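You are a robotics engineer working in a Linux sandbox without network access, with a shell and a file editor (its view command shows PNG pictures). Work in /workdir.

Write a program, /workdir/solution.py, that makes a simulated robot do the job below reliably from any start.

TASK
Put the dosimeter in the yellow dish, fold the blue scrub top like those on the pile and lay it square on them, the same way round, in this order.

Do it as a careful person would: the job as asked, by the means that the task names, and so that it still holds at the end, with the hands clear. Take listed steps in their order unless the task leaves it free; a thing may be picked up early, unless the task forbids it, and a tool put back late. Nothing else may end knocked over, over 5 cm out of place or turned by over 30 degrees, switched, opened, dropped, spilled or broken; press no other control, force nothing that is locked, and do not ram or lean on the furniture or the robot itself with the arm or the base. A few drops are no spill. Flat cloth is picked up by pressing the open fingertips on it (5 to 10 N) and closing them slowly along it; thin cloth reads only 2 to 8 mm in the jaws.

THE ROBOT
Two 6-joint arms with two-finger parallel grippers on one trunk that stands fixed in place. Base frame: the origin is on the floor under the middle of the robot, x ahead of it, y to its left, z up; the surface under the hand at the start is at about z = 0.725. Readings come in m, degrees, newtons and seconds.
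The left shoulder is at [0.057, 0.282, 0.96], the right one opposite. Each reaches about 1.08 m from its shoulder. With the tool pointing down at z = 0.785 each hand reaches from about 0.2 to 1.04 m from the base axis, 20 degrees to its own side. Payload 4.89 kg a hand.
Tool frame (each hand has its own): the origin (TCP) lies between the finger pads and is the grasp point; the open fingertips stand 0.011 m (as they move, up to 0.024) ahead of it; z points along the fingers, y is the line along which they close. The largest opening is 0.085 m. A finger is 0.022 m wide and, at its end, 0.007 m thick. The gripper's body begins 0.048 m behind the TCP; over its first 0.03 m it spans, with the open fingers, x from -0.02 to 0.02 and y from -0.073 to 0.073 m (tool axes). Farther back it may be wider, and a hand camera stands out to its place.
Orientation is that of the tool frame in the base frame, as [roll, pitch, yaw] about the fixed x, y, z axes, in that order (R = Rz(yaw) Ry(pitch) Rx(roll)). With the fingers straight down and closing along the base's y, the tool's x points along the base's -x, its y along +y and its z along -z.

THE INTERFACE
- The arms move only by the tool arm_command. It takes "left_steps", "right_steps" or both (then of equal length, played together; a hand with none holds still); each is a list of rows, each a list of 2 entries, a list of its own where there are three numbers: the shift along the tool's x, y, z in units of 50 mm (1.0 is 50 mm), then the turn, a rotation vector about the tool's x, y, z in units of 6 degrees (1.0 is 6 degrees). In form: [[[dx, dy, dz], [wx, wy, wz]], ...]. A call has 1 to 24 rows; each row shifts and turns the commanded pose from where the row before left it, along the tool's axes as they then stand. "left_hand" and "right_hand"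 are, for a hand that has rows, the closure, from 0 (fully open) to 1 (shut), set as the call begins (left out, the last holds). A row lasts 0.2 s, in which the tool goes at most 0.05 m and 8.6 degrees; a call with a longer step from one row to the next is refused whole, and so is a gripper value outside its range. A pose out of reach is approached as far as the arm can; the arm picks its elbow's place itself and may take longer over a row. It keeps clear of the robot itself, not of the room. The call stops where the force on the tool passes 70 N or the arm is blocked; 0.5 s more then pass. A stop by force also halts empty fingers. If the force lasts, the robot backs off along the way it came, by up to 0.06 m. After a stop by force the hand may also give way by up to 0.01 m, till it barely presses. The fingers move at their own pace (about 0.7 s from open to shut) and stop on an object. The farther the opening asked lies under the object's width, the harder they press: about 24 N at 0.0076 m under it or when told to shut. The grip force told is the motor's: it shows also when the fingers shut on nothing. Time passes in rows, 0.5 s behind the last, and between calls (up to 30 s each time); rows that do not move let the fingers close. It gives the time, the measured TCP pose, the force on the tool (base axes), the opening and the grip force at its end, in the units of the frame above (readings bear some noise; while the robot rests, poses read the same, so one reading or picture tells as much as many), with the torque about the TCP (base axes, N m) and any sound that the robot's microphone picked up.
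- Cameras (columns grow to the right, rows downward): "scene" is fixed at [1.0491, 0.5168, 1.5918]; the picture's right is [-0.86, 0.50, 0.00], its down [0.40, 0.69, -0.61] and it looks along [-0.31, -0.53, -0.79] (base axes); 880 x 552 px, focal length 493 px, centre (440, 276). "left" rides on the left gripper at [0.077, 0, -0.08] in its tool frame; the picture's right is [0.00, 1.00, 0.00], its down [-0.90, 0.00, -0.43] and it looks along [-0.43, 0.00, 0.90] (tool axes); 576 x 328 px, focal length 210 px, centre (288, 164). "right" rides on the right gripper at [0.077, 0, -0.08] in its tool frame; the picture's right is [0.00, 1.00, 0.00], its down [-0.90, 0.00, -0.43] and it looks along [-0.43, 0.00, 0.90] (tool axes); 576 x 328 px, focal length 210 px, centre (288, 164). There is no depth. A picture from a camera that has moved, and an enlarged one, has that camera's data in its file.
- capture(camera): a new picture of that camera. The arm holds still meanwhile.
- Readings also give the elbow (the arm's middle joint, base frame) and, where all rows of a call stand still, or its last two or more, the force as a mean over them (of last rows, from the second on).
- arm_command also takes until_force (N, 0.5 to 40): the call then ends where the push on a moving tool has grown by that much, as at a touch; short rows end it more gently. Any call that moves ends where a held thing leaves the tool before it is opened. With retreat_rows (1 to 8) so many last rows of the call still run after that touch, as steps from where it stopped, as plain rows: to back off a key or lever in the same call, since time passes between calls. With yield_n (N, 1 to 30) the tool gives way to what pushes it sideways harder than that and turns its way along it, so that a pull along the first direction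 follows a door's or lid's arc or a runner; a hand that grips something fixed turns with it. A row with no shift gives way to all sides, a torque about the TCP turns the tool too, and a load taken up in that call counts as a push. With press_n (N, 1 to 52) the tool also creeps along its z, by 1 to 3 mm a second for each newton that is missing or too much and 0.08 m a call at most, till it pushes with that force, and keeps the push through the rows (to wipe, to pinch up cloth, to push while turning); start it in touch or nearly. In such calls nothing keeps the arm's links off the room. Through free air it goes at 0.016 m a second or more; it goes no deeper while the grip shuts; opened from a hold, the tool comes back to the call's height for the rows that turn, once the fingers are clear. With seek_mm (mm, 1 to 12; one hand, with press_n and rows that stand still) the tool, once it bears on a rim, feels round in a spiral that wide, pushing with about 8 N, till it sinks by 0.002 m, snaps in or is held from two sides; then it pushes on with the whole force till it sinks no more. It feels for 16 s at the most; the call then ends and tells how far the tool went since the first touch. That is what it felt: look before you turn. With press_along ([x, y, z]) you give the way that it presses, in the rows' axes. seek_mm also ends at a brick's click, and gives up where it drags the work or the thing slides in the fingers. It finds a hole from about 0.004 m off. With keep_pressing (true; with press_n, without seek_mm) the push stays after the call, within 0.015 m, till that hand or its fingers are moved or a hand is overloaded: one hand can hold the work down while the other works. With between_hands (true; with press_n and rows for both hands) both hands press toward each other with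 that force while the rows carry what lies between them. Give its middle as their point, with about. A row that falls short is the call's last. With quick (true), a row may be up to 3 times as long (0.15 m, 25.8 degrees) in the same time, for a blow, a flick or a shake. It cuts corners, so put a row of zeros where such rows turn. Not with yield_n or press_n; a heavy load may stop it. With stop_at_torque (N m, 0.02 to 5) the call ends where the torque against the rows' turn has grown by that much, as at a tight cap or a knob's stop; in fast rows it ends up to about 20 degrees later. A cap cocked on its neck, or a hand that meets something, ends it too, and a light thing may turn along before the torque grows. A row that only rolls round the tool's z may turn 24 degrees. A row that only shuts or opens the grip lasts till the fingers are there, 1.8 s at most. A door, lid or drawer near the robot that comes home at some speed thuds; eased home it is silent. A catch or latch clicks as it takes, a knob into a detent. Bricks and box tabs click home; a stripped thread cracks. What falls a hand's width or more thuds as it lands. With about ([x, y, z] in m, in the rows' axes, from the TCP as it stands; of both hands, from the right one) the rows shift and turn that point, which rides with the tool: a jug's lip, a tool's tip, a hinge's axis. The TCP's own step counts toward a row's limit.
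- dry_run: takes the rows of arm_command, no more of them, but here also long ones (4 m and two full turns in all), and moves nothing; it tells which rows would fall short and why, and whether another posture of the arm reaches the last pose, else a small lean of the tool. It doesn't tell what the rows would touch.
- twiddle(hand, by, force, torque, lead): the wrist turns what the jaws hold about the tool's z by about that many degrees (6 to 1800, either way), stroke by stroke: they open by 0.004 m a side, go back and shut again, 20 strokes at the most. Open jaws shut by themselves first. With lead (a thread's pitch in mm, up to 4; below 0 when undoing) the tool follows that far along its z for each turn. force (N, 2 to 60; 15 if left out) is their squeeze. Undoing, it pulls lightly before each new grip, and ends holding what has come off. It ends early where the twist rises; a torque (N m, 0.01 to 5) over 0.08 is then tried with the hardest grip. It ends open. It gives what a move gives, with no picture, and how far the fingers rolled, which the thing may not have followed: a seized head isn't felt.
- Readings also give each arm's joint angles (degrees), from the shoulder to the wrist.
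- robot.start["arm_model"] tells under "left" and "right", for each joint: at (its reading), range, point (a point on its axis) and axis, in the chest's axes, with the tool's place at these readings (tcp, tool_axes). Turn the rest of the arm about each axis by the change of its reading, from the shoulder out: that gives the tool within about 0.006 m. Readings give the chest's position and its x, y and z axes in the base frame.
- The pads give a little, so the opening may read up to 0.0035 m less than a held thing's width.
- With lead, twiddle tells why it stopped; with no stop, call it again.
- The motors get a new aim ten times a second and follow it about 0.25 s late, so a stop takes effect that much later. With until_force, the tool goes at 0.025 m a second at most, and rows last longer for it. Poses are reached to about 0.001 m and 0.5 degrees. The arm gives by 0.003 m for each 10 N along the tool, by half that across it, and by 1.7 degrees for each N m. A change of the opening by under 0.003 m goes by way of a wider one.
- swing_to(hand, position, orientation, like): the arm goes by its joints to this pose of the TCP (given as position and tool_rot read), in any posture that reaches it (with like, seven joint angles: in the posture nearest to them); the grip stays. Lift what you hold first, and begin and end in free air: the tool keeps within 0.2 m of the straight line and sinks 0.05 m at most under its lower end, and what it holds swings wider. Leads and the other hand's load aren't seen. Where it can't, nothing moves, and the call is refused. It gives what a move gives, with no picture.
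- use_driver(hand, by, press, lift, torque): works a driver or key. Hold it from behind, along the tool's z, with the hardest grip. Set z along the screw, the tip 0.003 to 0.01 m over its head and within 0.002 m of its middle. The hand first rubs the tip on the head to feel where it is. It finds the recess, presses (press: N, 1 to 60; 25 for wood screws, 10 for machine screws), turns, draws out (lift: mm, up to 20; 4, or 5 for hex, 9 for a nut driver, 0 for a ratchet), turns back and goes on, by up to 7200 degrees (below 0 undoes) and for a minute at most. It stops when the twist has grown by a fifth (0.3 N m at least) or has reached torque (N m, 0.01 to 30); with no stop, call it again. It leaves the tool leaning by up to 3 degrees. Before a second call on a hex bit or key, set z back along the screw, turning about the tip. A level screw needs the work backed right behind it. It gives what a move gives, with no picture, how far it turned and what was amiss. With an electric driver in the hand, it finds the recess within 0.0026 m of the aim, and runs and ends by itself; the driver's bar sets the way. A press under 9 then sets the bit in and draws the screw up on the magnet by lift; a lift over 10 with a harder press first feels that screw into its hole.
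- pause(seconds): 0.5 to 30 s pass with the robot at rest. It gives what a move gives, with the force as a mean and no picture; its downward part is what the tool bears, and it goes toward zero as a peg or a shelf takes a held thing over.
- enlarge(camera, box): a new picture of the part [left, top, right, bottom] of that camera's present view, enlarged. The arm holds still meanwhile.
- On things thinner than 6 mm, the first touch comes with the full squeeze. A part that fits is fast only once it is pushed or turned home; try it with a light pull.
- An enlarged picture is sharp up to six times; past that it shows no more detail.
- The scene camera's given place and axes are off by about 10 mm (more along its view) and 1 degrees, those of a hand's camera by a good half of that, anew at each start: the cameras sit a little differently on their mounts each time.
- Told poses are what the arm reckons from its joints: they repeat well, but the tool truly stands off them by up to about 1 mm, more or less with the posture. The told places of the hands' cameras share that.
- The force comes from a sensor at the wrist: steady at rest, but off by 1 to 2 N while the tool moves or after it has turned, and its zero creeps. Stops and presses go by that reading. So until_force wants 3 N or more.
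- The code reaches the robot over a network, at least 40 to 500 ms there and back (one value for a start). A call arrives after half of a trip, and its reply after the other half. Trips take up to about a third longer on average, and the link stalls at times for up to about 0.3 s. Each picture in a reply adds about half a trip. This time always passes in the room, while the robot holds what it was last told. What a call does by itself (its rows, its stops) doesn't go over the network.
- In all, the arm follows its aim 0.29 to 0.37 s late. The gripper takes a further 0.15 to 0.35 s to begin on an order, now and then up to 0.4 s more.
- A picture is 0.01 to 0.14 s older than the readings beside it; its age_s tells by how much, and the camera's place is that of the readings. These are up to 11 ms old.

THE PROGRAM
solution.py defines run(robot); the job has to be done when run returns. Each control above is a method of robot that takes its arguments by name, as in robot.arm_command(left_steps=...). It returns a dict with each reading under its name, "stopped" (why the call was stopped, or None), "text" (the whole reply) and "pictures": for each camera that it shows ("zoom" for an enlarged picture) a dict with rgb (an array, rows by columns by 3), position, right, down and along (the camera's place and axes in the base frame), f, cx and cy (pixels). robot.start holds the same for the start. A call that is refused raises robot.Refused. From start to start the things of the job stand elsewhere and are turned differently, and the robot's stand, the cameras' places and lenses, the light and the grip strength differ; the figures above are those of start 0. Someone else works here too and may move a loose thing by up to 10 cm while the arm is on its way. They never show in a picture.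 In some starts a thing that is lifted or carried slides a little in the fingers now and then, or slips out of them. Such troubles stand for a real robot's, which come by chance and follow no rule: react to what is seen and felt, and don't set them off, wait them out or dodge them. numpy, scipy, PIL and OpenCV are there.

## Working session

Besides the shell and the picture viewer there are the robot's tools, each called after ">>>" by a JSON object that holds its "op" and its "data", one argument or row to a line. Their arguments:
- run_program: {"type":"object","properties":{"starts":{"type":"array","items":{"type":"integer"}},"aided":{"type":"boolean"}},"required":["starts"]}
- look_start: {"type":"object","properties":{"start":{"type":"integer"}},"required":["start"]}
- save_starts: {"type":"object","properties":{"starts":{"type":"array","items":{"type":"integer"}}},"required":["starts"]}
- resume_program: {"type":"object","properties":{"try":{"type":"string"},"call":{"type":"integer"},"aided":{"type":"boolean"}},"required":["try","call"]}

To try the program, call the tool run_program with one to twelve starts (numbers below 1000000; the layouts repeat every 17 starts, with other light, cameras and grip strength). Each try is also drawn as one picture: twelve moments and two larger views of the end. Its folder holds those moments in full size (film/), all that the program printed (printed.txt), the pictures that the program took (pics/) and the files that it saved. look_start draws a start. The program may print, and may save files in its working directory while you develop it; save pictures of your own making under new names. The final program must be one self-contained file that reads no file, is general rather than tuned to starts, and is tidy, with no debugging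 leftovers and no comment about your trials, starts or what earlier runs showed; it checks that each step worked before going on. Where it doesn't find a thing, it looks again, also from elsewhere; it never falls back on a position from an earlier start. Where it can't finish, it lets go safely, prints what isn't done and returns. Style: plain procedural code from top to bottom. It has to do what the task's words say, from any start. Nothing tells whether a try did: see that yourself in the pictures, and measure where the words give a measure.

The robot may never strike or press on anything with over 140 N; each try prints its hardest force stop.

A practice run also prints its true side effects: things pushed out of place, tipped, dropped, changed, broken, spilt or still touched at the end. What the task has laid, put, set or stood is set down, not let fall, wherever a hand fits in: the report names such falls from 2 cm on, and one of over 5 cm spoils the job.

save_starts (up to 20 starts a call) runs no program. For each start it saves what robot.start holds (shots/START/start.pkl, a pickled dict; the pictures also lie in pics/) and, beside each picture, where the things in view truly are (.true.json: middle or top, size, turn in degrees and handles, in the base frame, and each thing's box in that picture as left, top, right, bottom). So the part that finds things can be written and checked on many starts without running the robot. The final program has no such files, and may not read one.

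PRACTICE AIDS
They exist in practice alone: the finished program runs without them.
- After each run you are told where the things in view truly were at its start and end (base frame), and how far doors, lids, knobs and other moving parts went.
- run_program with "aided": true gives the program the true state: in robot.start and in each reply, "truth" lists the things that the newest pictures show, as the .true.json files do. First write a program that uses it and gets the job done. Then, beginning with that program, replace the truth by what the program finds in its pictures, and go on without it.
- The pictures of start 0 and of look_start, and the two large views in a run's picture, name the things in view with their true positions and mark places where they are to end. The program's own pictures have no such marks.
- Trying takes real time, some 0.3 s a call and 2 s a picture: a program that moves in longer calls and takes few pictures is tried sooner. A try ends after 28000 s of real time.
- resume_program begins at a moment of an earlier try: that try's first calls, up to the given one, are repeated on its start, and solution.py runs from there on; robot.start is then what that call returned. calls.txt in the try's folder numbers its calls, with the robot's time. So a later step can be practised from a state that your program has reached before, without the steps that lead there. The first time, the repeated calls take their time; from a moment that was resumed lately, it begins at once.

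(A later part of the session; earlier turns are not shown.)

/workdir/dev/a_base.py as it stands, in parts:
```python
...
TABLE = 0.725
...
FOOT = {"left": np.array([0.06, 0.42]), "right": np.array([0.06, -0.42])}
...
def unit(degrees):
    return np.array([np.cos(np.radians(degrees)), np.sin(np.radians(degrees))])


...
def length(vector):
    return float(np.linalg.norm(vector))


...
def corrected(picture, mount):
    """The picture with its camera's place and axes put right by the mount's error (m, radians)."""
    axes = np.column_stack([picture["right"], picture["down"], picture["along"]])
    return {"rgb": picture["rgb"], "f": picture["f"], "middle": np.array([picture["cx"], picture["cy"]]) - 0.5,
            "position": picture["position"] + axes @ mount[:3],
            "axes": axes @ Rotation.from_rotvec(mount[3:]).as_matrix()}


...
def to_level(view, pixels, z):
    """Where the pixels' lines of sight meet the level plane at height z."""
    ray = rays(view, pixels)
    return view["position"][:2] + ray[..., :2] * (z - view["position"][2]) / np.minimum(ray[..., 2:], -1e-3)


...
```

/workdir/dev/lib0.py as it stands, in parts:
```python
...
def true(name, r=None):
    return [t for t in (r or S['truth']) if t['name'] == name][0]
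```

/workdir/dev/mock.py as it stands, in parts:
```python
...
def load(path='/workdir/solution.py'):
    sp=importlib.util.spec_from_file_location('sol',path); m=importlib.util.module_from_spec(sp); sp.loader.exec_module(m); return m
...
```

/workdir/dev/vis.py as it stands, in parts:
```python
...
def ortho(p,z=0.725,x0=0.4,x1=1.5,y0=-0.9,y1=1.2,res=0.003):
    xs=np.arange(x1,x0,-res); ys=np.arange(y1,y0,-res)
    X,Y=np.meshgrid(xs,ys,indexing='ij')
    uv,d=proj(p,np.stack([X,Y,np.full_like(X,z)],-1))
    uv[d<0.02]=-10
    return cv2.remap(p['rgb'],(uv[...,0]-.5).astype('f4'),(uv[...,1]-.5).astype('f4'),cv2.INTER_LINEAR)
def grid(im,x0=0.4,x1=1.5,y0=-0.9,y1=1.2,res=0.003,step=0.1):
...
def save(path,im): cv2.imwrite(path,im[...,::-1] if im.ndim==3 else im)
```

```bash
cd /workdir/dev; cat dbg.py; echo ------; cat e3.py; echo ------; cat e2.py; echo -----; cat mock.py; echo -----; cat vis.py; echo ----; cat sheet.py
```

```text
# ---- DEBUG
import time, pickle, json
T0 = time.time()
def log(*a):
    with open('log.txt', 'a') as f:
        print('[%6.1f %5.0f]' % (state['reply']['t'], time.time() - T0), *a, file=f)
_command = command
def command(rows, opening=None, **options):
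    t0 = time.time(); s0 = state['reply']['t']
    st = _command(rows, opening, **options)
    r = state['reply']
    log('call%d %d rows sim %.1f real %.0f' % (bump(), len(next(iter(rows.values()))), r['t'] - s0, time.time() - t0),
        ' '.join('%s %s F%s g%.4f' % (h[0], np.round(pose_of(h), 3).tolist()[:3] + np.round(pose_of(h)[3:]).tolist(), r[h + '_force'], r[h + '_finger_gap']) for h in rows), options or '', 'STOP ' + st if st else '')
    return st
def bump():
    state['calls'] = state.get('calls', 0) + 1
    return state['calls']
def raw_picture(camera):
    r = state["robot"].capture(camera=camera)
    n = bump()
    for t in r.get('truth') or []:
        state.setdefault('truth', {})[t['name']] = t
    top = [t for t in r.get('truth') or [] if t['name'] == 'blue scrub top']
    log('pic%d' % n, camera, *[(t['own_corners'], t['neck'], t['lies_open'], t['top_z']) for t in top])
    return r["pictures"][camera]
def begin(robot):
    state.update(robot=robot, reply=robot.start, mount={c: np.zeros(6) for c in ('left', 'right', 'scene')})
    state['truth'] = {}
    for t in reversed(robot.start.get('truth') or []):
        state['truth'][t['name']] = t
------

VAR = {649.5: (0, 'press', None, -0.095), 510.0: (0, 'pos', 'low', -0.094), 492.7: (2, 'press', 'low', -0.222), 579.6: (0, 'pos', 1, -0.289), 532.3: (0, 'press', 'same', -0.203), 546.7: (3, 'pos', 2, -0.488)}
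def corners():
    return np.array(state['truth']['blue scrub top']['own_corners'])
def top_views(yp):
    move({'left': viewing_pose('left', np.array([0.78, yp + 0.55, TABLE]), 0.6, 0, (-10, 0), (0, -0.2)), 'right': rest_pose('right')}, speed=0.45)
    look('left'); look('scene')
def run(robot):
    begin(robot)
    k, mode, second, yp = VAR[robot.start['pictures']['scene']['f']]
    c = corners()[k]; mid = np.array(state['truth']['blue scrub top']['centre'])
    inward = (mid - c)[:2] / length((mid - c)[:2])
    g = lean_to_reach('left', make_pose(c[:2] + 0.012 * inward, TABLE + 0.021, wrap(heading(inward), 180)))
    move({'left': [shifted(g, dz=0.16)], 'right': [rest_pose('right')]}, opening={'left': 0.045})
    look('left')
    if mode == 'press':
        move({'left': [shifted(g, dz=0.03), shifted(g, dz=0.012), shifted(g, dz=0.004)]})
        set_fingers({'left': 0.045}, 3, press_n=7)
        set_fingers({'left': 0.0}, 3, press_n=7)
    else:
        move({'left': [shifted(g, dz=0.03), shifted(g, dz=0.012), shifted(g, dz=0.004), g]})
        set_fingers({'left': 0.0}, 3)
    spot = np.array([0.66, max(yp + 0.38, 0.12)])
    H = make_pose(spot, 1.76, 0, 115 * unit(bearing('left', spot)))
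    V = viewing_pose('right', np.append(spot, 1.25), 0.62, 72, 62 * unit(72), (0, 0))
    log(reachable('left', H), V)
    up = make_pose((g[:2] + spot) / 2, 1.05, g[5] / 2, (20, 0))
    move({'left': [up, H], 'right': [(V + rest_pose('right')) / 2, V]}, speed=0.4)
    look('scene'); look('right')
    cs = corners()
    if second is None:
        V2 = viewing_pose('right', np.append(spot, 1.25), 0.45, 45, 62 * unit(45), (0, 0))
        move({'right': V2}); look('right')
        move({'left': [make_pose([0.75, yp + 0.5], 1.3, 0, (50, 0)), make_pose([0.8, yp + 0.95], TABLE + 0.04)]})
        set_fingers({'left': 0.06}, 2)
        move({'left': shifted(pose_of('left'), dz=0.15)}, opening={'left': 0.085})
        top_views(yp); top_views(yp + 0.05)
        return
    if second == 'low':
        second = int(np.argmin(cs[:, 2]))
    if second == 'same':
        second = 2 + int(np.argmax(cs[2:, 2]))
    p = cs[second]
    b = bearing('right', p)
    lean = float(np.clip(35 + (p[2] - 0.74) * 300, 35, 80))
    G = make_pose(p, max(p[2] + 0.015, TABLE + 0.025), b if lean > 60 else b - 145, lean * unit(b))
    back = G.copy(); back[:3] -= 0.12 * tool_axes(G)[:, 2]
    move({'right': [shifted(back, -0.05, -0.1, 0.1), back]}, speed=0.4)
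    look('right')
    p = corners()[second]
    G[:3] = p + [0, 0, 0.015]; G[2] = max(G[2], TABLE + 0.025)
    move({'right': G}); look('right')
    set_fingers({'right': 0.0}, 3)
    span = length(G[:3] - H[:3])
    log('span', span)
    yl = min(yp + 0.22 + span, yp + 0.93); yr = yl - span
    L = make_pose([0.45, yl], 1.3, 0, 45 * unit(bearing('left', [0.45, yl]))); R = make_pose([0.45, yr], 1.3, G[5] - b, (50, 10))
    move({'left': [make_pose((H + L)[:2] / 2, 1.53, 0, 70 * unit(bearing('left', (H + L) / 2))), L], 'right': [shifted((G + R) / 2, dz=0.1), R]}, speed=0.3)
    look('scene'); look('right')
    ways = {}
    for h, P in (('left', L), ('right', R)):
        end = make_pose([0.93 if yp > -0.25 else 1.0, P[1]], TABLE + (0.075 if P[1] < yp + 0.18 else 0.04), P[5], 30 * unit(bearing(h, [0.93, P[1]])))
        ways[h] = [make_pose([0.55, P[1]], 1.0, P[5], end[3:5]), shifted(end, -0.15, 0, 0.07), end]
    move(ways)
    look('scene')
    set_fingers({'left': 0.06, 'right': 0.06}, 2)
    move({h: shifted(pose_of(h), -0.03, 0, 0.15) for h in HANDS}, opening={'left': 0.085, 'right': 0.085})
    top_views(yp)
------

CAL = [(0, 0.45, (0, -0.1)), (80, 0.40, (-0.7, -0.2)), (80, 0.24, (0.0, -0.3)), (0, 0.24, (0, -0.1)), (-80, 0.24, (0.0, -0.3)), (-80, 0.40, (0.7, -0.2))]
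def run(robot):
    begin(robot)
    d = state['truth']['dosimeter']; print(d)
    c = np.array(d['centre']) + [0, 0, 0.0085]
    for hand in HANDS:
        for k, (yaw, dist, spot) in enumerate(CAL):
            w = {hand: viewing_pose(hand, c, dist, bearing(hand, c) + yaw, spot=spot)}
            if k == 0:
                w[OTHER[hand]] = rest_pose(OTHER[hand])
            move(w, speed=0.45)
            p = find_dosimeter(look(hand))
            log(p, state['truth']['dosimeter']['centre'])
    print('wall', time.strftime('%H:%M:%S'))
-----
"""Kinematic stand-in for the robot: checks rows and reach, returns the start pictures."""
import sys, pickle, json, numpy as np, importlib.util
from scipy.spatial.transform import Rotation
def load(path='/workdir/solution.py'):
    sp=importlib.util.spec_from_file_location('sol',path); m=importlib.util.module_from_spec(sp); sp.loader.exec_module(m); return m
class Refused(Exception): pass
class Mock:
    Refused=Refused
    def __init__(s,m,start):
        s.m=m; s.start=pickle.load(open(f'/workdir/shots/{start}/start.pkl','rb'))
        s.start['truth']=sum([json.load(open(f'/workdir/shots/{start}/pics/000_{c}.true.json'))['things'] for c in ('scene','left','right')],[])
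        s.r=dict(s.start); s.n=0
    def arm_command(s,**k):
        r=dict(s.r); m=s.m; s.n+=1; lens=set()
        for h in ('left','right'):
            rows=k.get(h+'_steps')
            if not rows:
                assert h+'_hand' not in k; continue
            lens.add(len(rows)); assert len(rows)<=24
            p=np.array(r[h+'_position']); R=Rotation.from_euler('xyz',r[h+'_tool_rot'],degrees=True); bad=None
            for i,(d,w) in enumerate(rows):
                q=3 if k.get('quick') else 1
                assert np.linalg.norm(d)<=1.0*q and np.linalg.norm(w)*6<=8.6*q,(d,w)
                p=p+R.apply(np.array(d)*.05); R=R*Rotation.from_rotvec(np.array(w)*6,degrees=True)
                r[h+'_position']=p.tolist(); r[h+'_tool_rot']=R.as_euler('xyz',degrees=True).tolist()
                old=m.state['reply']; m.state['reply']=r; P=m.pose_of(h); m.state['reply']=old
                po=m.arm_posture(h,P); j=list(r[h+'_joint angles']); j[-1]=po['roll']; j[0]=po['roll']-m.SIDE[h]*P[5]; r[h+'_joint angles']=j
                if not m.reachable(h,P,0.002): bad=(i,P.round(2).tolist(),{a:np.round(b,3).tolist() for a,b in po.items()})
            if bad: print('  UNREACH',s.n,h,bad)
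            if h+'_hand' in k: r[h+'_finger_gap']=max(0.004,0.085*(1-k[h+'_hand']))
        assert len(lens)==1
        r['t']+=0.2*lens.pop()+1.0; r['stopped']=None; s.r=r; return r
    def capture(s,camera): return dict(s.r)
    def pause(s,seconds): s.r=dict(s.r,t=s.r['t']+seconds); return s.r
if __name__=='__main__':
    import warnings; warnings.simplefilter('ignore')
    for st in sys.argv[1:]:
        m=load(); rb=Mock(m,int(st)); print('start',st); m.run(rb); print(' t',rb.r['t'])
-----
import pickle, json, numpy as np, cv2
def proj(p,P):
    d=np.asarray(P,float)-np.asarray(p['position']); z=d@np.asarray(p['along'])
    return np.stack([p['cx']+p['f']*(d@np.asarray(p['right']))/z, p['cy']+p['f']*(d@np.asarray(p['down']))/z],-1), z
def ortho(p,z=0.725,x0=0.4,x1=1.5,y0=-0.9,y1=1.2,res=0.003):
    xs=np.arange(x1,x0,-res); ys=np.arange(y1,y0,-res)
    X,Y=np.meshgrid(xs,ys,indexing='ij')
    uv,d=proj(p,np.stack([X,Y,np.full_like(X,z)],-1))
    uv[d<0.02]=-10
    return cv2.remap(p['rgb'],(uv[...,0]-.5).astype('f4'),(uv[...,1]-.5).astype('f4'),cv2.INTER_LINEAR)
def grid(im,x0=0.4,x1=1.5,y0=-0.9,y1=1.2,res=0.003,step=0.1):
    o=im.copy()
    for x in np.arange(np.ceil(x0/step)*step,x1,step):
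        r=int(round((x1-x)/res)); cv2.line(o,(0,r),(o.shape[1],r),(255,255,0),1)
    for y in np.arange(np.ceil(y0/step)*step,y1,step):
        c=int(round((y1-y)/res)); cv2.line(o,(c,0),(c,o.shape[0]),(255,255,0),1)
    o=cv2.addWeighted(o,0.25,im,0.75,0)
    for x in np.arange(np.ceil(x0/step)*step,x1,step):
        r=int(round((x1-x)/res)); cv2.putText(o,'%.1f'%x,(0,r),0,0.35,(255,0,0),1)
    for y in np.arange(np.ceil(y0/step)*step,y1,step):
        c=int(round((y1-y)/res)); cv2.putText(o,'%.1f'%y,(c-8,10),0,0.35,(255,0,0),1)
    return o
def load(path):
    p=json.load(open(path.replace('.png','.json'))); p['rgb']=cv2.imread(path)[...,::-1].copy()
    for k in ('position','right','down','along'): p[k]=np.array(p[k])
    return p
def save(path,im): cv2.imwrite(path,im[...,::-1] if im.ndim==3 else im)
----
import sys,glob,cv2,numpy as np,os
def sheet(paths,out,cols=3,w=576,h=340,flip=True):
    ims=[]
    for p in paths:
        im=cv2.imread(p)
        if flip and ('_left' in p or '_right' in p) : im=im[::-1,::-1]
        s=min(w/im.shape[1],h/im.shape[0]); im=cv2.resize(im,None,fx=s,fy=s,interpolation=cv2.INTER_AREA)
        o=np.zeros((h,w,3),'u1'); o[:im.shape[0],:im.shape[1]]=im[:h,:w]
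        cv2.putText(o,p.split('runs/')[-1].replace('pics/','')[:-4],(4,14),0,.45,(0,0,255),1); ims.append(o)
    while len(ims)%cols: ims.append(ims[0]*0)
    cv2.imwrite(out,np.vstack([np.hstack(ims[i:i+cols]) for i in range(0,len(ims),cols)]))
if __name__=='__main__':
    cols,w,h=map(int,sys.argv[1].split(','))
    sheet(sys.argv[2:],'/workdir/pics/s.png',cols,w,h)
```

```bash
cd /workdir; ls runs/004_start4 runs/004_start4/* | head -60; for s in 4 12 0 3 1 13; do ls runs/004_start$s/pics/*.png | tr '\n' ' ' | sed 's#runs/004_start[0-9]*/pics/##g'; echo; done; cat runs/004_start12/log.txt | cut -c1-260
```

```text
runs/004_start4/calls.txt
runs/004_start4/film.png
runs/004_start4/log.txt
runs/004_start4/printed.txt
runs/004_start4/solution.py

runs/004_start4:
calls.txt
film
film.png
log.txt
pics
printed.txt
solution.py

runs/004_start4/film:
00_0s.png
01_5s.png
02_5s.png
03_11s.png
04_11s.png
05_19s.png
06_19s.png
07_26s.png
08_29s.png
09_30s.png
10_30s.png
11_30s.png

runs/004_start4/pics:
000_left.json
000_left.png
000_right.json
000_right.png
000_scene.json
000_scene.png
002_left.json
002_left.png
009_scene.json
009_scene.png
010_right.json
010_right.png
012_right.json
012_right.png
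020_left.json
020_left.png
021_scene.json
021_scene.png
023_left.json
023_left.png
024_scene.json
024_scene.png
000_left.png 000_right.png 000_scene.png 002_left.png 009_scene.png 010_right.png 012_right.png 020_left.png 021_scene.png 023_left.png 024_scene.png 
000_left.png 000_right.png 000_scene.png 002_left.png 007_scene.png 008_right.png 010_right.png 012_right.png 016_scene.png 017_right.png 019_scene.png 024_left.png 025_scene.png 
000_left.png 000_right.png 000_scene.png 002_left.png 009_scene.png 010_right.png 012_right.png 014_right.png 019_scene.png 020_right.png 022_scene.png 027_left.png 028_scene.png 
000_left.png 000_right.png 000_scene.png 002_left.png 007_scene.png 008_right.png 010_right.png 012_right.png 016_scene.png 017_right.png 020_scene.png 025_left.png 026_scene.png 
000_left.png 000_right.png 000_scene.png 002_left.png 009_scene.png 010_right.png 012_right.png 015_right.png 019_scene.png 020_right.png 023_scene.png 028_left.png 029_scene.png 
000_left.png 000_right.png 000_scene.png 002_left.png 008_scene.png 009_right.png 011_right.png 013_right.png 017_scene.png 018_right.png 020_scene.png 025_left.png 026_scene.png 
[   2.1     3] call1 7 rows sim 2.1 real 3 l [0.674, 0.533, 0.906, -0.0, -0.0, -14.0] F[0.3, 0.4, -0.3] g0.0452 r [0.42, -0.42, 1.085, 0.0, 0.0, -0.0] F[-0.4, -0.9, 0.1] g0.0852  
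[   2.1     4] pic2 left ([[0.663, 0.535, 0.727], [0.744, 0.517, 0.727], [0.785, 0.434, 0.726], [0.701, 0.616, 0.726]], [0.913, 0.504, 0.727], 0.14, 0.837)
[   4.2    21] call3 6 rows sim 2.1 real 17 l [0.676, 0.534, 0.75, 0.0, 1.0, -14.0] F[-0.8, 0.3, 7.0] g0.0464  
[   6.3    61] call4 3 rows sim 2.1 real 40 l [0.677, 0.534, 0.752, 1.0, 1.0, -14.0] F[1.3, 2.5, 12.7] g0.0044  
[   6.3    61] True [ 0.50158481 -0.20155182  1.30706856 19.15905365 58.96550401 72.        ]
[  10.2   144] call5 15 rows sim 3.9 real 83 l [0.669, 0.287, 1.755, 112.0, -25.0, 1.0] F[7.0, 1.9, 6.4] g0.0040 r [0.502, -0.202, 1.306, 19.0, 59.0, 72.0] F[0.7, 0.3, -2.0] g0.0852 {'quick': True} 
[  10.2   147] pic6 scene ([[0.694, 0.28, 1.761], [0.699, 0.22, 1.407], [0.704, 0.335, 1.081], [0.645, 0.219, 1.299]], [0.641, 0.243, 1.157], 0.07, 1.797)
[  10.2   150] pic7 right ([[0.694, 0.28, 1.76], [0.686, 0.219, 1.407], [0.703, 0.335, 1.08], [0.624, 0.222, 1.3]], [0.626, 0.246, 1.157], 0.07, 1.796)
[  12.8   176] call8 7 rows sim 2.6 real 26 r [0.626, 0.246, 1.118, 52.0, 61.0, 50.0] F[-0.4, 0.7, -1.4] g0.0852 {'quick': True} 
[  12.8   178] pic9 right ([[0.694, 0.281, 1.76], [0.706, 0.225, 1.405], [0.735, 0.341, 1.082], [0.655, 0.226, 1.296]], [0.657, 0.255, 1.153], 0.07, 1.796)
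[  14.7   197] call10 4 rows sim 1.9 real 19 r [0.736, 0.34, 1.097, 52.0, 61.0, 50.0] F[-0.3, 0.8, -1.4] g0.0852  
[  14.7   199] pic11 right ([[0.694, 0.28, 1.76], [0.673, 0.225, 1.406], [0.741, 0.339, 1.081], [0.624, 0.264, 1.294]], [0.642, 0.303, 1.149], 0.07, 1.796)
[  17.7   228] call12 3 rows sim 3.0 real 29 r [0.736, 0.34, 1.097, 52.0, 61.0, 50.0] F[-0.4, 0.5, -1.8] g0.0028  
[  17.7   228] span 0.6694915981548984
[  20.9   287] call13 12 rows sim 3.2 real 60 l [0.451, 0.796, 1.301, 32.0, 31.0, 0.0] F[1.1, -5.9, 0.7] g0.0040 r [0.449, 0.127, 1.299, 50.0, 10.0, 0.0] F[-0.5, 7.3, -2.2] g0.0036 {'quick': True} 
[  20.9   291] pic14 scene ([[0.46, 0.81, 1.278], [0.493, 0.558, 1.023], [0.449, 0.131, 1.275], [0.39, 0.565, 1.004]], [0.455, 0.245, 1.193], 0.19, 1.346)
[  20.9   296] pic15 right ([[0.46, 0.81, 1.277], [0.492, 0.558, 1.023], [0.449, 0.131, 1.275], [0.391, 0.551, 1.005]], [0.447, 0.241, 1.19], 0.18, 1.345)
[  25.4   359] call16 17 rows sim 4.5 real 63 l [0.929, 0.797, 0.765, 28.0, 12.0, -0.0] F[1.3, -3.8, 2.0] g0.0040 r [0.929, 0.129, 0.768, 26.0, 16.0, -0.0] F[-1.2, 4.6, -1.2] g0.0032  
[  25.4   361] pic17 scene ([[0.936, 0.803, 0.737], [0.685, 0.558, 0.727], [0.919, 0.135, 0.745], [0.659, 0.58, 0.727]], [0.83, 0.241, 0.727], 0.37, 0.811)
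[  28.0   393] call18 2 rows sim 2.6 real 32 l [0.929, 0.797, 0.765, 28.0, 12.0, -0.0] F[1.8, 0.4, 1.9] g0.0604 r [0.929, 0.129, 0.767, 26.0, 16.0, -0.0] F[-0.5, 0.1, -0.8] g0.0596  
[  29.6   407] call19 4 rows sim 1.6 real 13 l [0.9, 0.798, 0.915, 28.0, 12.0, -0.0] F[1.7, 0.4, 1.4] g0.0852 r [0.901, 0.126, 0.916, 26.0, 16.0, -0.0] F[-0.5, -0.3, -1.0] g0.0852  
[  32.4   409] call20 9 rows sim 2.8 real 2 l [0.726, 0.451, 1.228, -2.0, 1.0, -0.0] F[-0.1, -0.4, -0.2] g0.0852 r [0.42, -0.421, 1.084, 0.0, 1.0, 0.0] F[0.2, -0.9, -0.8] g0.0852 {'quick': True} 
[  32.4   410] pic21 left ([[1.013, 0.853, 0.732], [0.684, 0.567, 0.727], [1.004, 0.153, 0.732], [0.657, 0.589, 0.727]], [0.836, 0.258, 0.727], 0.42, 0.78)
[  32.4   411] pic22 scene ([[1.013, 0.853, 0.732], [0.684, 0.567, 0.727], [1.004, 0.153, 0.732], [0.657, 0.589, 0.727]], [0.836, 0.258, 0.727], 0.42, 0.78)
```

View /workdir/start0/pics/000_scene.png

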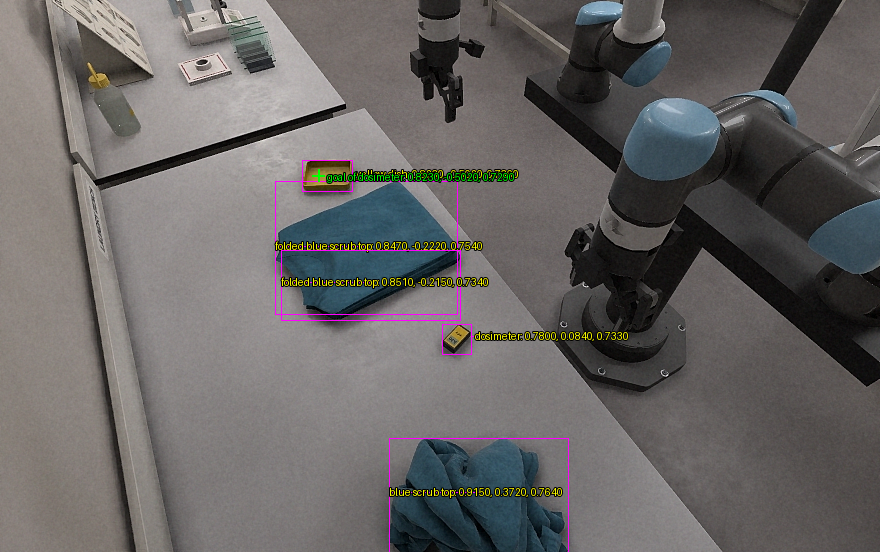

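```bash
cd /workdir; python3 dev/sheet.py 3,576,330 runs/004_start4/pics/020_left.png runs/004_start12/pics/024_left.png runs/004_start0/pics/027_left.png runs/004_start3/pics/025_left.png runs/004_start1/pics/028_left.png runs/004_start13/pics/025_left.png runs/004_start4/pics/010_right.png runs/004_start12/pics/008_right.png runs/004_start12/pics/002_left.png
```

```text
(no output)
```

View /workdir/pics/s.png

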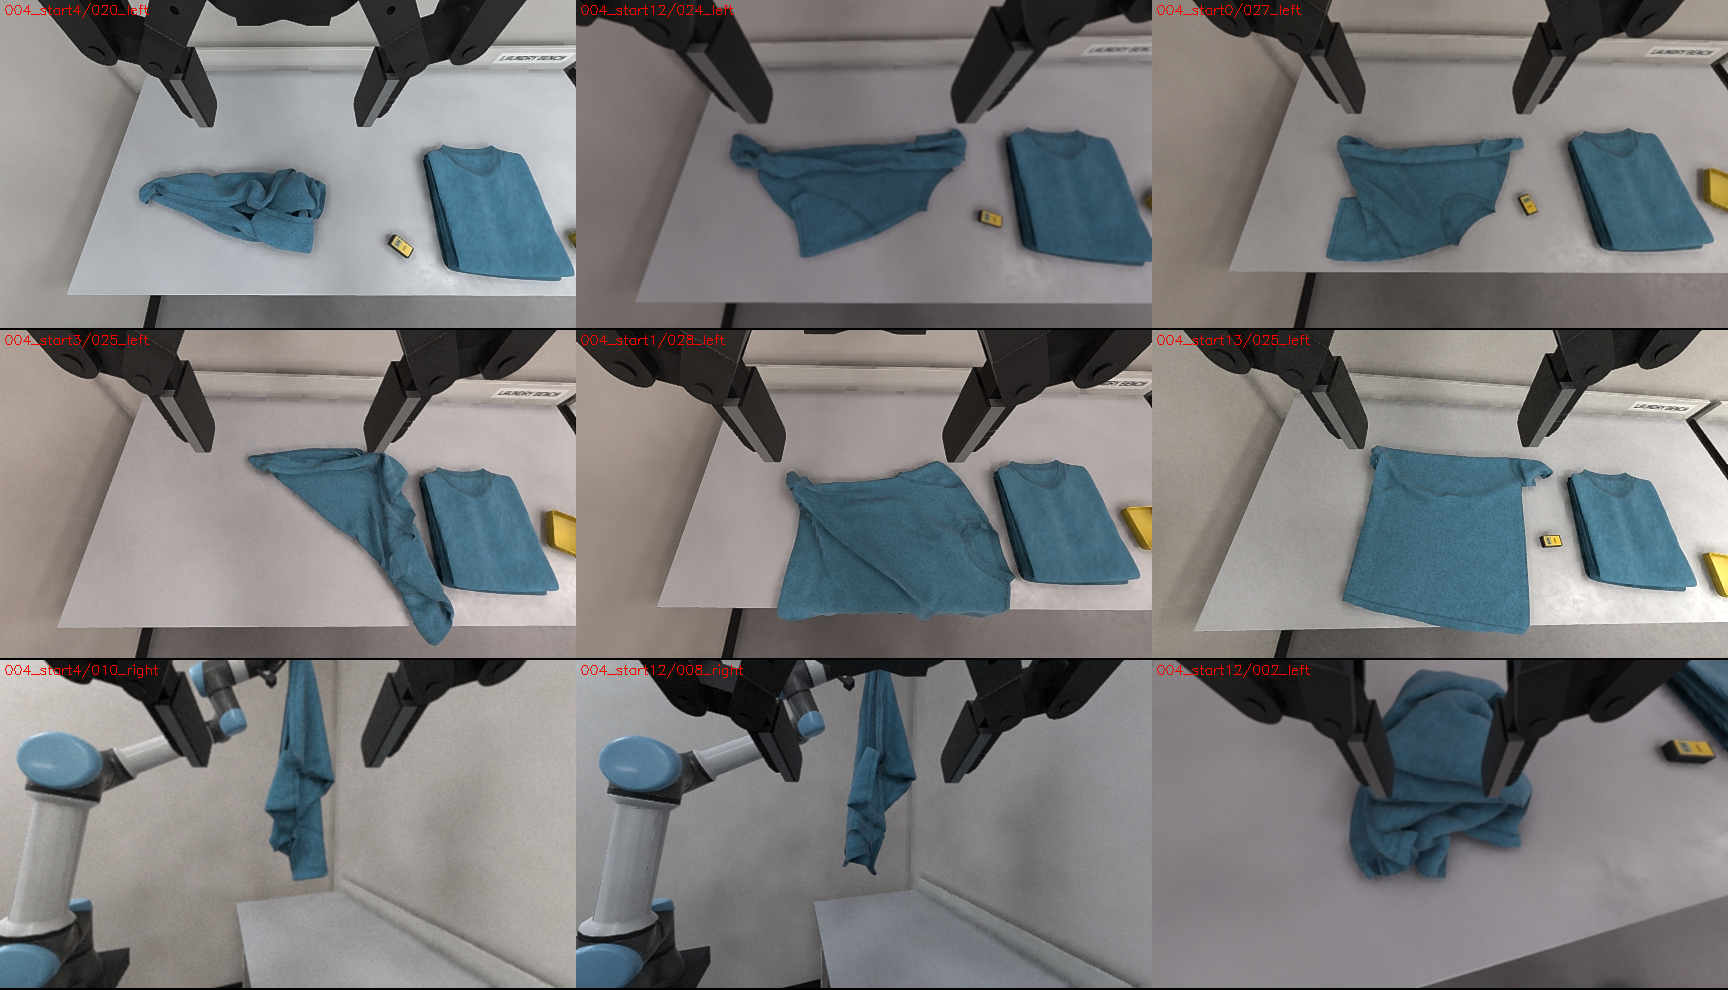

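```bash
cd /workdir; cat > /tmp/t.py <<'E'
import json,numpy as np,pickle
exec(open('dev/a_base.py').read())
L={}
for s in range(17):
    T=sum([json.load(open(f'shots/{s}/pics/000_{c}.true.json'))['things'] for c in ('scene','left','right')],[])
    P=[t for t in T if t['name'].startswith('folded')]
    p=max(P,key=lambda t:t['centre'][2])
    if s==0: print(p, [t for t in T if t['name']=='blue scrub top'][:1])
    c=np.array(p['centre'][:2]); yaw=[v for k,v in p.items() if 'turn' in k or 'yaw' in k][0]
    yaw=yaw if np.isscalar(yaw) else yaw[-1]
    d=unit(yaw+90); n=unit(yaw+180)
    cs={'NL':c-.186*d+.143*n,'NR':c-.186*d-.143*n,'FL':c+.186*d+.143*n,'FR':c+.186*d-.143*n}
    dish=[t for t in T if 'dish' in t['name']][0]['centre']; dos=[t for t in T if t['name']=='dosimeter'][0]['centre']
    top=[t for t in T if t['name']=='blue scrub top']
    L[s]=dict(c=c.tolist(),yaw=yaw+90,dish=dish,dos=dos,top=top[0]['centre'] if top else None)
    print(s,c,round(yaw+90),'L',{k:round(length(v-FOOT['left']),2) for k,v in cs.items()},'R',{k:round(length(v-FOOT['right']),2) for k,v in cs.items()},np.round(np.array(dish[:2])-c,2))
json.dump(L,open('dev/layouts.json','w'))
E
python3 /tmp/t.py
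```

```text
{'name': 'folded blue scrub top', 'centre': [0.847, -0.222, 0.754], 'size': [0.286, 0.372, 0.02], 'yaw': -86.0, 'tilt': 0, 'foot_top_z': [0.745, 0.764], 'box': [275, 181, 457, 314]} [{'name': 'blue scrub top', 'centre': [0.915, 0.372, 0.764], 'corners': [[0.939, 0.247, 0.771], [1.057, 0.346, 0.728], [0.839, 0.517, 0.738], [0.775, 0.348, 0.73]], 'top_z': 0.837, 'own_corners': [[0.805, 0.446, 0.727], [0.875, 0.402, 0.727], [0.886, 0.309, 0.726], [0.868, 0.509, 0.726]], 'lies_open': 0.14, 'neck': [1.03, 0.333, 0.727], 'box': [389, 438, 568, 552]}]Traceback (most recent call last):
  File "/tmp/t.py", line 13, in <module>
    dish=[t for t in T if 'dish' in t['name']][0]['centre']; dos=[t for t in T if t['name']=='dosimeter'][0]['centre']
         ~~~~~~~~~~~~~~~~~~~~~~~~~~~~~~~~~~~~~~~~^^^^^^^^^^
KeyError: 'centre'
```

```bash
cd /workdir; sed -i "s/dish=\[t for t in T if 'dish' in t\['name'\]\]\[0\]\['centre'\]/dd=[t for t in T if 'dish' in t['name']][0]; dish=dd.get('centre') or [v for k,v in dd.items() if isinstance(v,list) and len(v)==3][0]/" /tmp/t.py; python3 /tmp/t.py | tail -17
```

```text
{'name': 'folded blue scrub top', 'centre': [0.847, -0.222, 0.754], 'size': [0.286, 0.372, 0.02], 'yaw': -86.0, 'tilt': 0, 'foot_top_z': [0.745, 0.764], 'box': [275, 181, 457, 314]} [{'name': 'blue scrub top', 'centre': [0.915, 0.372, 0.764], 'corners': [[0.939, 0.247, 0.771], [1.057, 0.346, 0.728], [0.839, 0.517, 0.738], [0.775, 0.348, 0.73]], 'top_z': 0.837, 'own_corners': [[0.805, 0.446, 0.727], [0.875, 0.402, 0.727], [0.886, 0.309, 0.726], [0.868, 0.509, 0.726]], 'lies_open': 0.14, 'neck': [1.03, 0.333, 0.727], 'box': [389, 438, 568, 552]}]
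0 [ 0.847 -0.222] 4 L {'NL': 0.78, 'NR': 1.01, 'FL': 1.08, 'FR': 1.25} R {'NL': 0.68, 'NR': 0.61, 'FL': 1.03, 'FR': 0.98} [-0.02 -0.28]
1 [ 0.854 -0.203] 2 L {'NL': 0.77, 'NR': 0.99, 'FL': 1.08, 'FR': 1.24} R {'NL': 0.7, 'NR': 0.62, 'FL': 1.04, 'FR': 0.99} [-0.04 -0.26]
2 [ 0.815 -0.097] 3 L {'NL': 0.68, 'NR': 0.88, 'FL': 1.0, 'FR': 1.15} R {'NL': 0.72, 'NR': 0.6, 'FL': 1.05, 'FR': 0.97} [-0.05 -0.24]
3 [ 0.82  -0.289] -2 L {'NL': 0.81, 'NR': 1.02, 'FL': 1.11, 'FR': 1.27} R {'NL': 0.64, 'NR': 0.57, 'FL': 0.99, 'FR': 0.94} [-0.03 -0.26]
4 [ 0.786 -0.095] -2 L {'NL': 0.66, 'NR': 0.84, 'FL': 0.99, 'FR': 1.12} R {'NL': 0.72, 'NR': 0.57, 'FL': 1.03, 'FR': 0.92} [-0.13 -0.26]
5 [ 0.927 -0.194] -2 L {'NL': 0.83, 'NR': 1.01, 'FL': 1.16, 'FR': 1.3} R {'NL': 0.78, 'NR': 0.68, 'FL': 1.12, 'FR': 1.05} [-0.15 -0.24]Traceback (most recent call last):
  File "/tmp/t.py", line 7, in <module>
    p=max(P,key=lambda t:t['centre'][2])
ValueError: max() iterable argument is empty
```

```bash
cd /workdir; python3 - <<'E'
s=open('/tmp/t.py').read()
s=s.replace("    p=max(P","    if not P: print(s,[t['name'] for t in T]); continue\n    p=max(P")
s=s.replace("dd=[t for t in T if 'dish' in t['name']][0]","dd=([t for t in T if 'dish' in t['name']]+[{'centre':[0,0,0]}])[0]").replace("dos=[t for t in T if t['name']=='dosimeter'][0]","dos=([t for t in T if t['name']=='dosimeter']+[{'centre':[0,0,0]}])[0]")
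open('/tmp/t.py','w').write(s)
E
python3 /tmp/t.py | tail -17; python3 -c "
import json;L=json.load(open('/workdir/dev/layouts.json'))
for k,v in L.items(): print(k,v['dos'],v['top'])"
```

```text
0 [ 0.847 -0.222] 4 L {'NL': 0.78, 'NR': 1.01, 'FL': 1.08, 'FR': 1.25} R {'NL': 0.68, 'NR': 0.61, 'FL': 1.03, 'FR': 0.98} [-0.02 -0.28]
1 [ 0.854 -0.203] 2 L {'NL': 0.77, 'NR': 0.99, 'FL': 1.08, 'FR': 1.24} R {'NL': 0.7, 'NR': 0.62, 'FL': 1.04, 'FR': 0.99} [-0.04 -0.26]
2 [ 0.815 -0.097] 3 L {'NL': 0.68, 'NR': 0.88, 'FL': 1.0, 'FR': 1.15} R {'NL': 0.72, 'NR': 0.6, 'FL': 1.05, 'FR': 0.97} [-0.05 -0.24]
3 [ 0.82  -0.289] -2 L {'NL': 0.81, 'NR': 1.02, 'FL': 1.11, 'FR': 1.27} R {'NL': 0.64, 'NR': 0.57, 'FL': 0.99, 'FR': 0.94} [-0.03 -0.26]
4 [ 0.786 -0.095] -2 L {'NL': 0.66, 'NR': 0.84, 'FL': 0.99, 'FR': 1.12} R {'NL': 0.72, 'NR': 0.57, 'FL': 1.03, 'FR': 0.92} [-0.13 -0.26]
5 [ 0.927 -0.194] -2 L {'NL': 0.83, 'NR': 1.01, 'FL': 1.16, 'FR': 1.3} R {'NL': 0.78, 'NR': 0.68, 'FL': 1.12, 'FR': 1.05} [-0.15 -0.24]
6 ['dosimeter', 'dosimeter dish', 'blue scrub top', 'dosimeter', 'dosimeter dish', 'blue scrub top', 'dosimeter', 'dosimeter dish', 'blue scrub top']
7 [ 0.822 -0.468] -5 L {'NL': 0.94, 'NR': 1.16, 'FL': 1.23, 'FR': 1.4} R {'NL': 0.6, 'NR': 0.59, 'FL': 0.96, 'FR': 0.96} [-0.06 -0.27]
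8 [ 0.793 -0.143] 1 L {'NL': 0.69, 'NR': 0.9, 'FL': 1.01, 'FR': 1.16} R {'NL': 0.69, 'NR': 0.56, 'FL': 1.01, 'FR': 0.93} [-0.1  -0.24]
9 [ 0.912 -0.308] -5 L {'NL': 0.89, 'NR': 1.08, 'FL': 1.21, 'FR': 1.36} R {'NL': 0.73, 'NR': 0.65, 'FL': 1.08, 'FR': 1.03} [-0.25 -0.27]
10 [ 0.854 -0.153] 4 L {'NL': 0.74, 'NR': 0.96, 'FL': 1.06, 'FR': 1.21} R {'NL': 0.72, 'NR': 0.63, 'FL': 1.06, 'FR': 1.0} [-0.05 -0.24]
11 ['dosimeter', 'dosimeter dish', 'blue scrub top', 'dosimeter', 'dosimeter dish', 'blue scrub top', 'dosimeter', 'dosimeter dish', 'blue scrub top']
12 [ 0.833 -0.094] -5 L {'NL': 0.7, 'NR': 0.86, 'FL': 1.05, 'FR': 1.16} R {'NL': 0.77, 'NR': 0.61, 'FL': 1.07, 'FR': 0.96} [-0.07 -0.26]
13 [ 0.828 -0.488] -3 L {'NL': 0.96, 'NR': 1.19, 'FL': 1.23, 'FR': 1.42} R {'NL': 0.6, 'NR': 0.61, 'FL': 0.96, 'FR': 0.97} [-0.16 -0.27]
14 [ 0.871 -0.14 ] 6 L {'NL': 0.75, 'NR': 0.97, 'FL': 1.06, 'FR': 1.22} R {'NL': 0.73, 'NR': 0.65, 'FL': 1.08, 'FR': 1.02} [-0.11 -0.25]
15 [ 0.785 -0.094] 3 L {'NL': 0.65, 'NR': 0.86, 'FL': 0.97, 'FR': 1.12} R {'NL': 0.7, 'NR': 0.57, 'FL': 1.02, 'FR': 0.94} [-0.08 -0.25]
16 ['dosimeter', 'dosimeter dish', 'blue scrub top', 'dosimeter', 'dosimeter dish', 'blue scrub top', 'dosimeter', 'dosimeter dish', 'blue scrub top']
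0 [0.78, 0.084, 0.733] [0.915, 0.372, 0.764]
1 [0.769, 0.104, 0.733] [0.869, 0.298, 0.764]
2 [0.772, 0.157, 0.733] [0.78, 0.382, 0.764]
3 [0.783, -0.059, 0.733] [0.799, 0.213, 0.764]
4 [0.672, 0.161, 0.733] [0.86, 0.448, 0.764]
5 [0.744, 0.053, 0.733] [0.879, 0.447, 0.764]
7 [0.713, -0.181, 0.733] [0.86, 0.034, 0.764]
8 [0.675, 0.074, 0.733] [0.892, 0.46, 0.764]
9 [0.644, -0.092, 0.733] [0.893, 0.21, 0.764]
10 [0.849, 0.108, 0.733] [0.853, 0.39, 0.764]
12 [0.747, 0.132, 0.733] [0.792, 0.503, 0.764]
13 [0.765, -0.252, 0.733] [0.847, 0.021, 0.764]
14 [0.804, 0.18, 0.733] [0.948, 0.441, 0.764]
15 [0.653, 0.169, 0.733] [0.884, 0.52, 0.764]
```

```bash
cd /workdir; cat > /tmp/o.py <<'E'
import sys; sys.path.insert(0,'dev')
from vis import *
ims=[]
for f,y in (('004_start0/pics/027_left',0.4),('004_start1/pics/028_left',0.3),('004_start12/pics/024_left',0.5),('004_start13/pics/025_left',0.05)):
    p=load('runs/'+f+'.png'); k=dict(x0=0.45,x1=1.15,y0=y-.5,y1=y+.5,res=0.00125)
    im=ortho(p,**k); im=np.clip(im.astype(float)*1.5,0,255).astype('u1')
    ims.append(grid(im,**k)[:560,:800])
save('pics/s.png',np.vstack([np.hstack(ims[:2]),np.hstack(ims[2:])]))
E
python3 /tmp/o.py; grep pic runs/004_start1/log.txt | tail -1;  grep pic runs/004_start0/log.txt | tail -1; grep pic runs/004_start13/log.txt | tail -1
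```

```text
[  40.9   494] pic23 scene ([[0.977, 0.58, 0.727], [0.609, 0.516, 0.699], [0.586, 0.118, 0.534], [0.989, 0.091, 0.726]], [0.752, -0.033, 0.728], 0.63, 0.795)
[  43.3   584] pic23 scene ([[0.651, 0.375, 0.727], [0.821, 0.527, 0.727], [0.637, 0.591, 0.733], [0.969, 0.064, 0.735]], [0.726, 0.238, 0.727], 0.4, 0.809)
[  33.9   449] pic22 scene ([[0.613, 0.272, 0.727], [0.54, -0.137, 0.714], [1.001, -0.279, 0.726], [1.0, 0.267, 0.742]], [0.884, 0.024, 0.727], 0.66, 0.787)
```

View /workdir/pics/s.png

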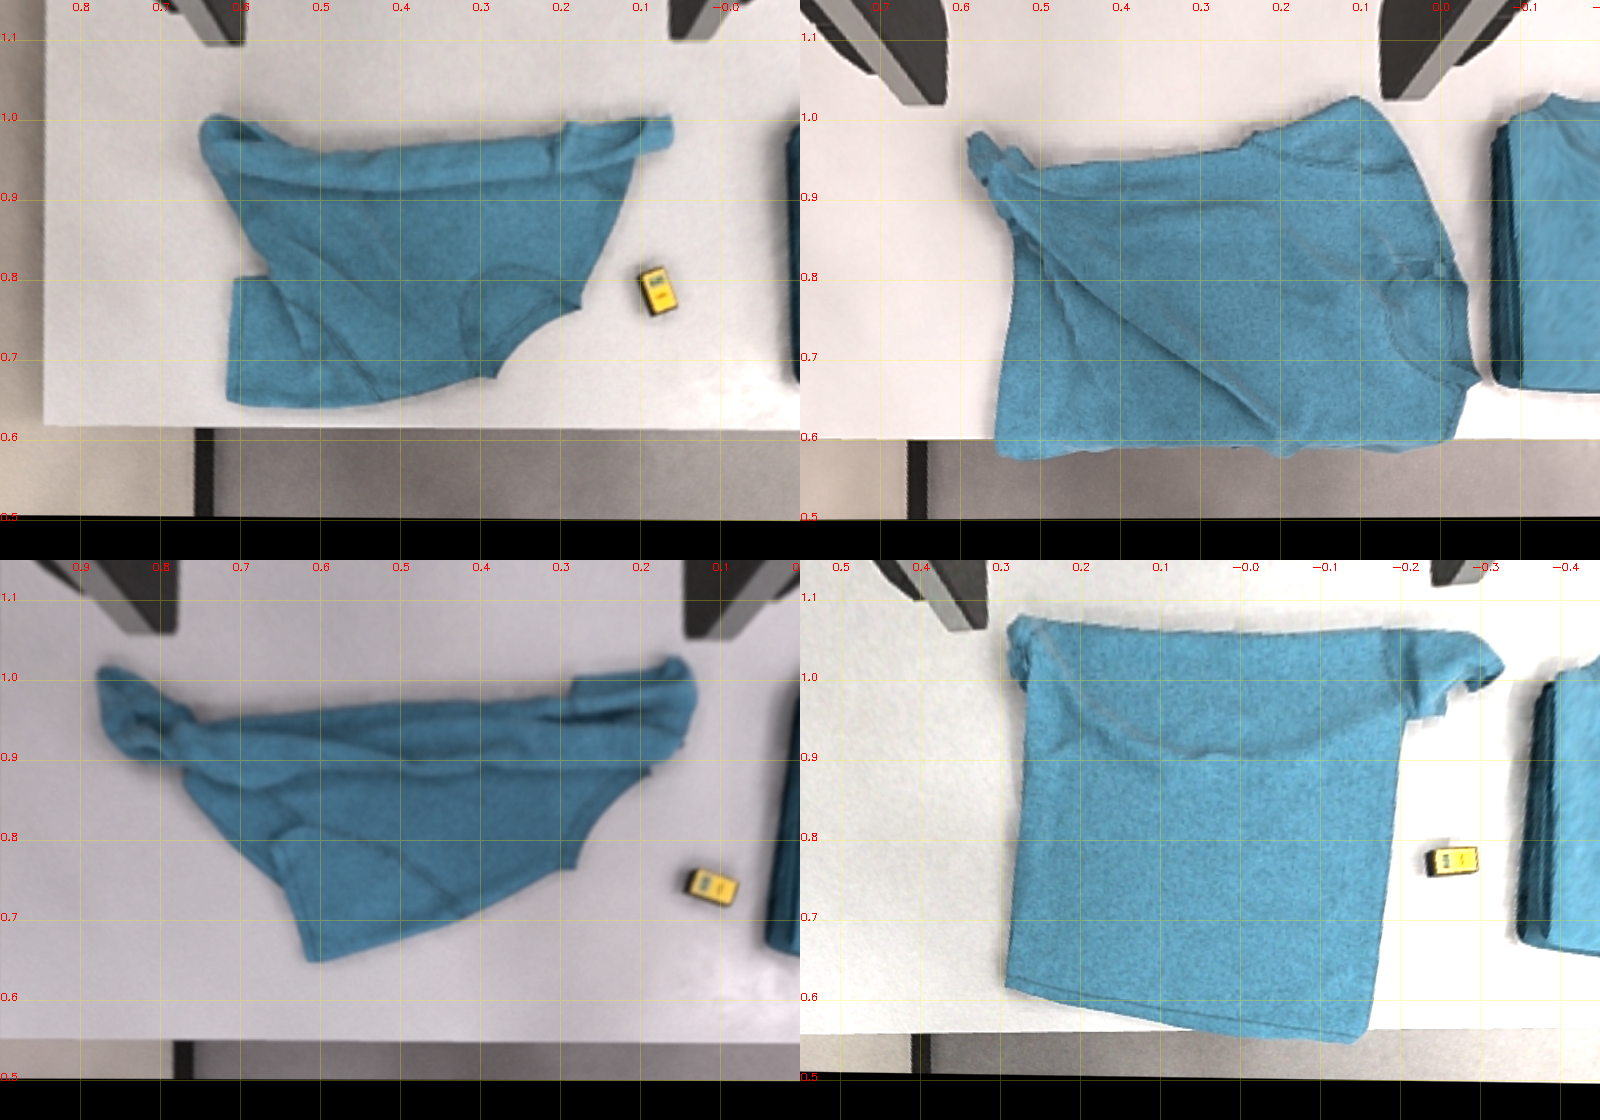

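```bash
cd /workdir; cat > /tmp/c.py <<'E'
import sys; sys.path.insert(0,'dev')
from vis import *
exec(open('dev/a_base.py').read())
def blueness(rgb):
    r,g,b=cv2.GaussianBlur(rgb.astype('f4'),(0,0),0.6).transpose(2,0,1)
    return (b-r)/(b+r+12)
im=np.full((900,1000,3),255,'u1')
for f,A,B,col in (('004_start0/pics/027_left',(0.678,0.281),(0.763,0.173),(255,0,0)),('004_start12/pics/024_left',(0.762,0.282),(0.882,0.186),(0,150,0)),('004_start1/pics/028_left',(0.678,-0.055),(0.815,-0.04),(0,0,255))):
    v=corrected(load('runs/'+f+'.png'),np.zeros(6))
    bl=blueness(v['rgb']); print(np.percentile(bl,[5,25,50,75,85,90,95,99]).round(2))
    m=(cv2.resize(bl,None,fx=3,fy=3)>0.2).astype('u1')
    cs,_=cv2.findContours(m,cv2.RETR_EXTERNAL,cv2.CHAIN_APPROX_NONE)
    A=np.array(A);B=np.array(B);o=(A+B)/2;e=(B-A)/length(B-A);n=np.array([-e[1],e[0]]); print(length(B-A))
    for c in cs:
        P=to_level(v,(c[:,0]-1)/3,TABLE+.003)
        U=np.stack([(P-o)@e,(P-o)@n],-1)
        for sg in (1,-1):
          for u in U:
            if abs(u).max()<.8: cv2.circle(im,(int(500+sg*u[0]*1200),int(100+u[1]*1200)),1,col,-1)
for k in range(-4,8):
    cv2.line(im,(0,100+k*120),(1000,100+k*120),(200,200,200)); cv2.line(im,(500+k*120,0),(500+k*120,900),(200,200,200))
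save('pics/s.png',im)
E
python3 /tmp/c.py
```

```text
[-0.07 -0.06 -0.03 -0.02  0.19  0.27  0.28  0.29]
0.13743725841270263
[-0.05 -0.03 -0.01 -0.    0.26  0.3   0.3   0.31]
0.15367498169838836
[-0.08 -0.06 -0.04 -0.03  0.26  0.27  0.27  0.28]
0.13781872151489424
```

View /workdir/pics/s.png

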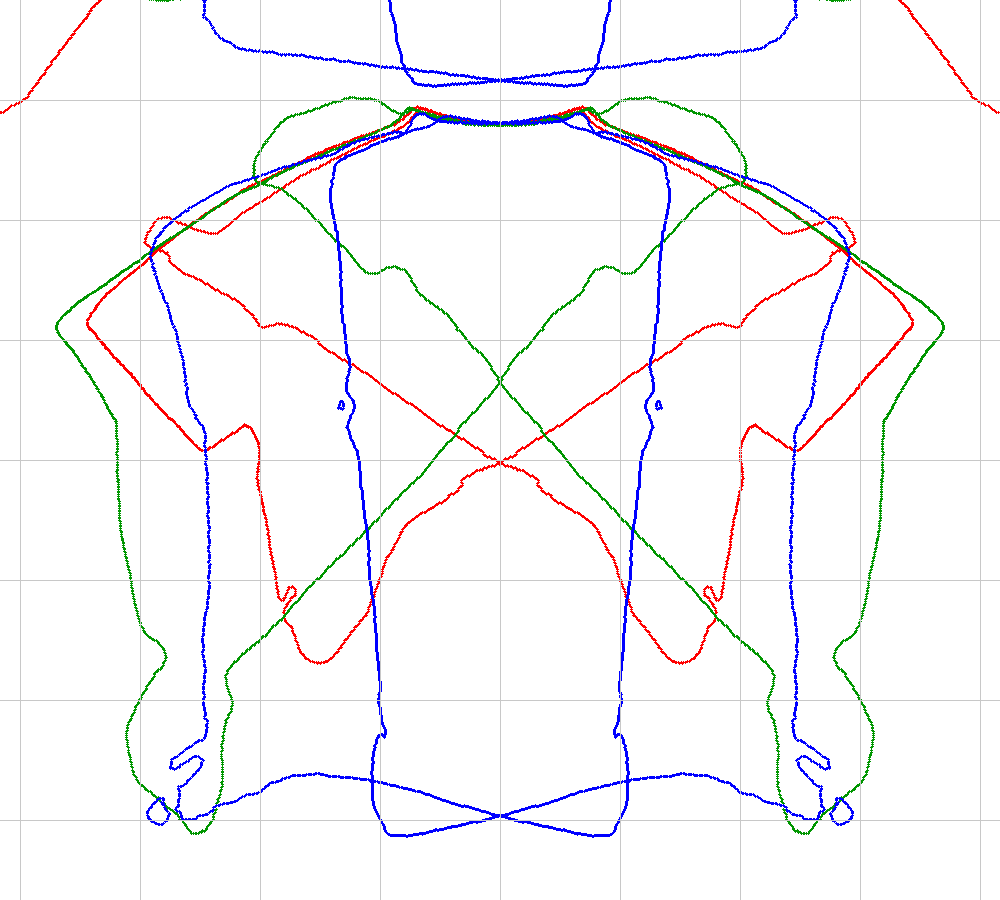

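```bash
cd /workdir; cat > /tmp/o.py <<'E'
import sys; sys.path.insert(0,'dev')
from vis import *
ims=[]
for s in (0,2,3,4,8,12):
    p=load(f'shots/{s}/pics/000_left.png')
    t=[t for t in json.load(open(f'shots/{s}/pics/000_left.true.json'))['things'] if t['name']=='blue scrub top'][0]
    x,y=t['centre'][:2]; k=dict(x0=x-.25,x1=x+.25,y0=y-.25,y1=y+.25,res=0.001)
    im=ortho(p,**k); im=np.clip(im.astype(float)*1.6,0,255).astype('u1')[:500,:500].copy()
    for i,c in enumerate(t['own_corners']+[t['neck']]):
        q=(int((k['y1']-c[1])*1000),int((k['x1']-c[0])*1000)); cv2.circle(im,q,3,(255,0,0),-1); cv2.putText(im,str(i),q,0,.6,(255,255,0),1)
    ims.append(im)
save('pics/s.png',np.vstack([np.hstack(ims[:3]),np.hstack(ims[3:])]))
E
python3 /tmp/o.py
```

```text
(no output)
```

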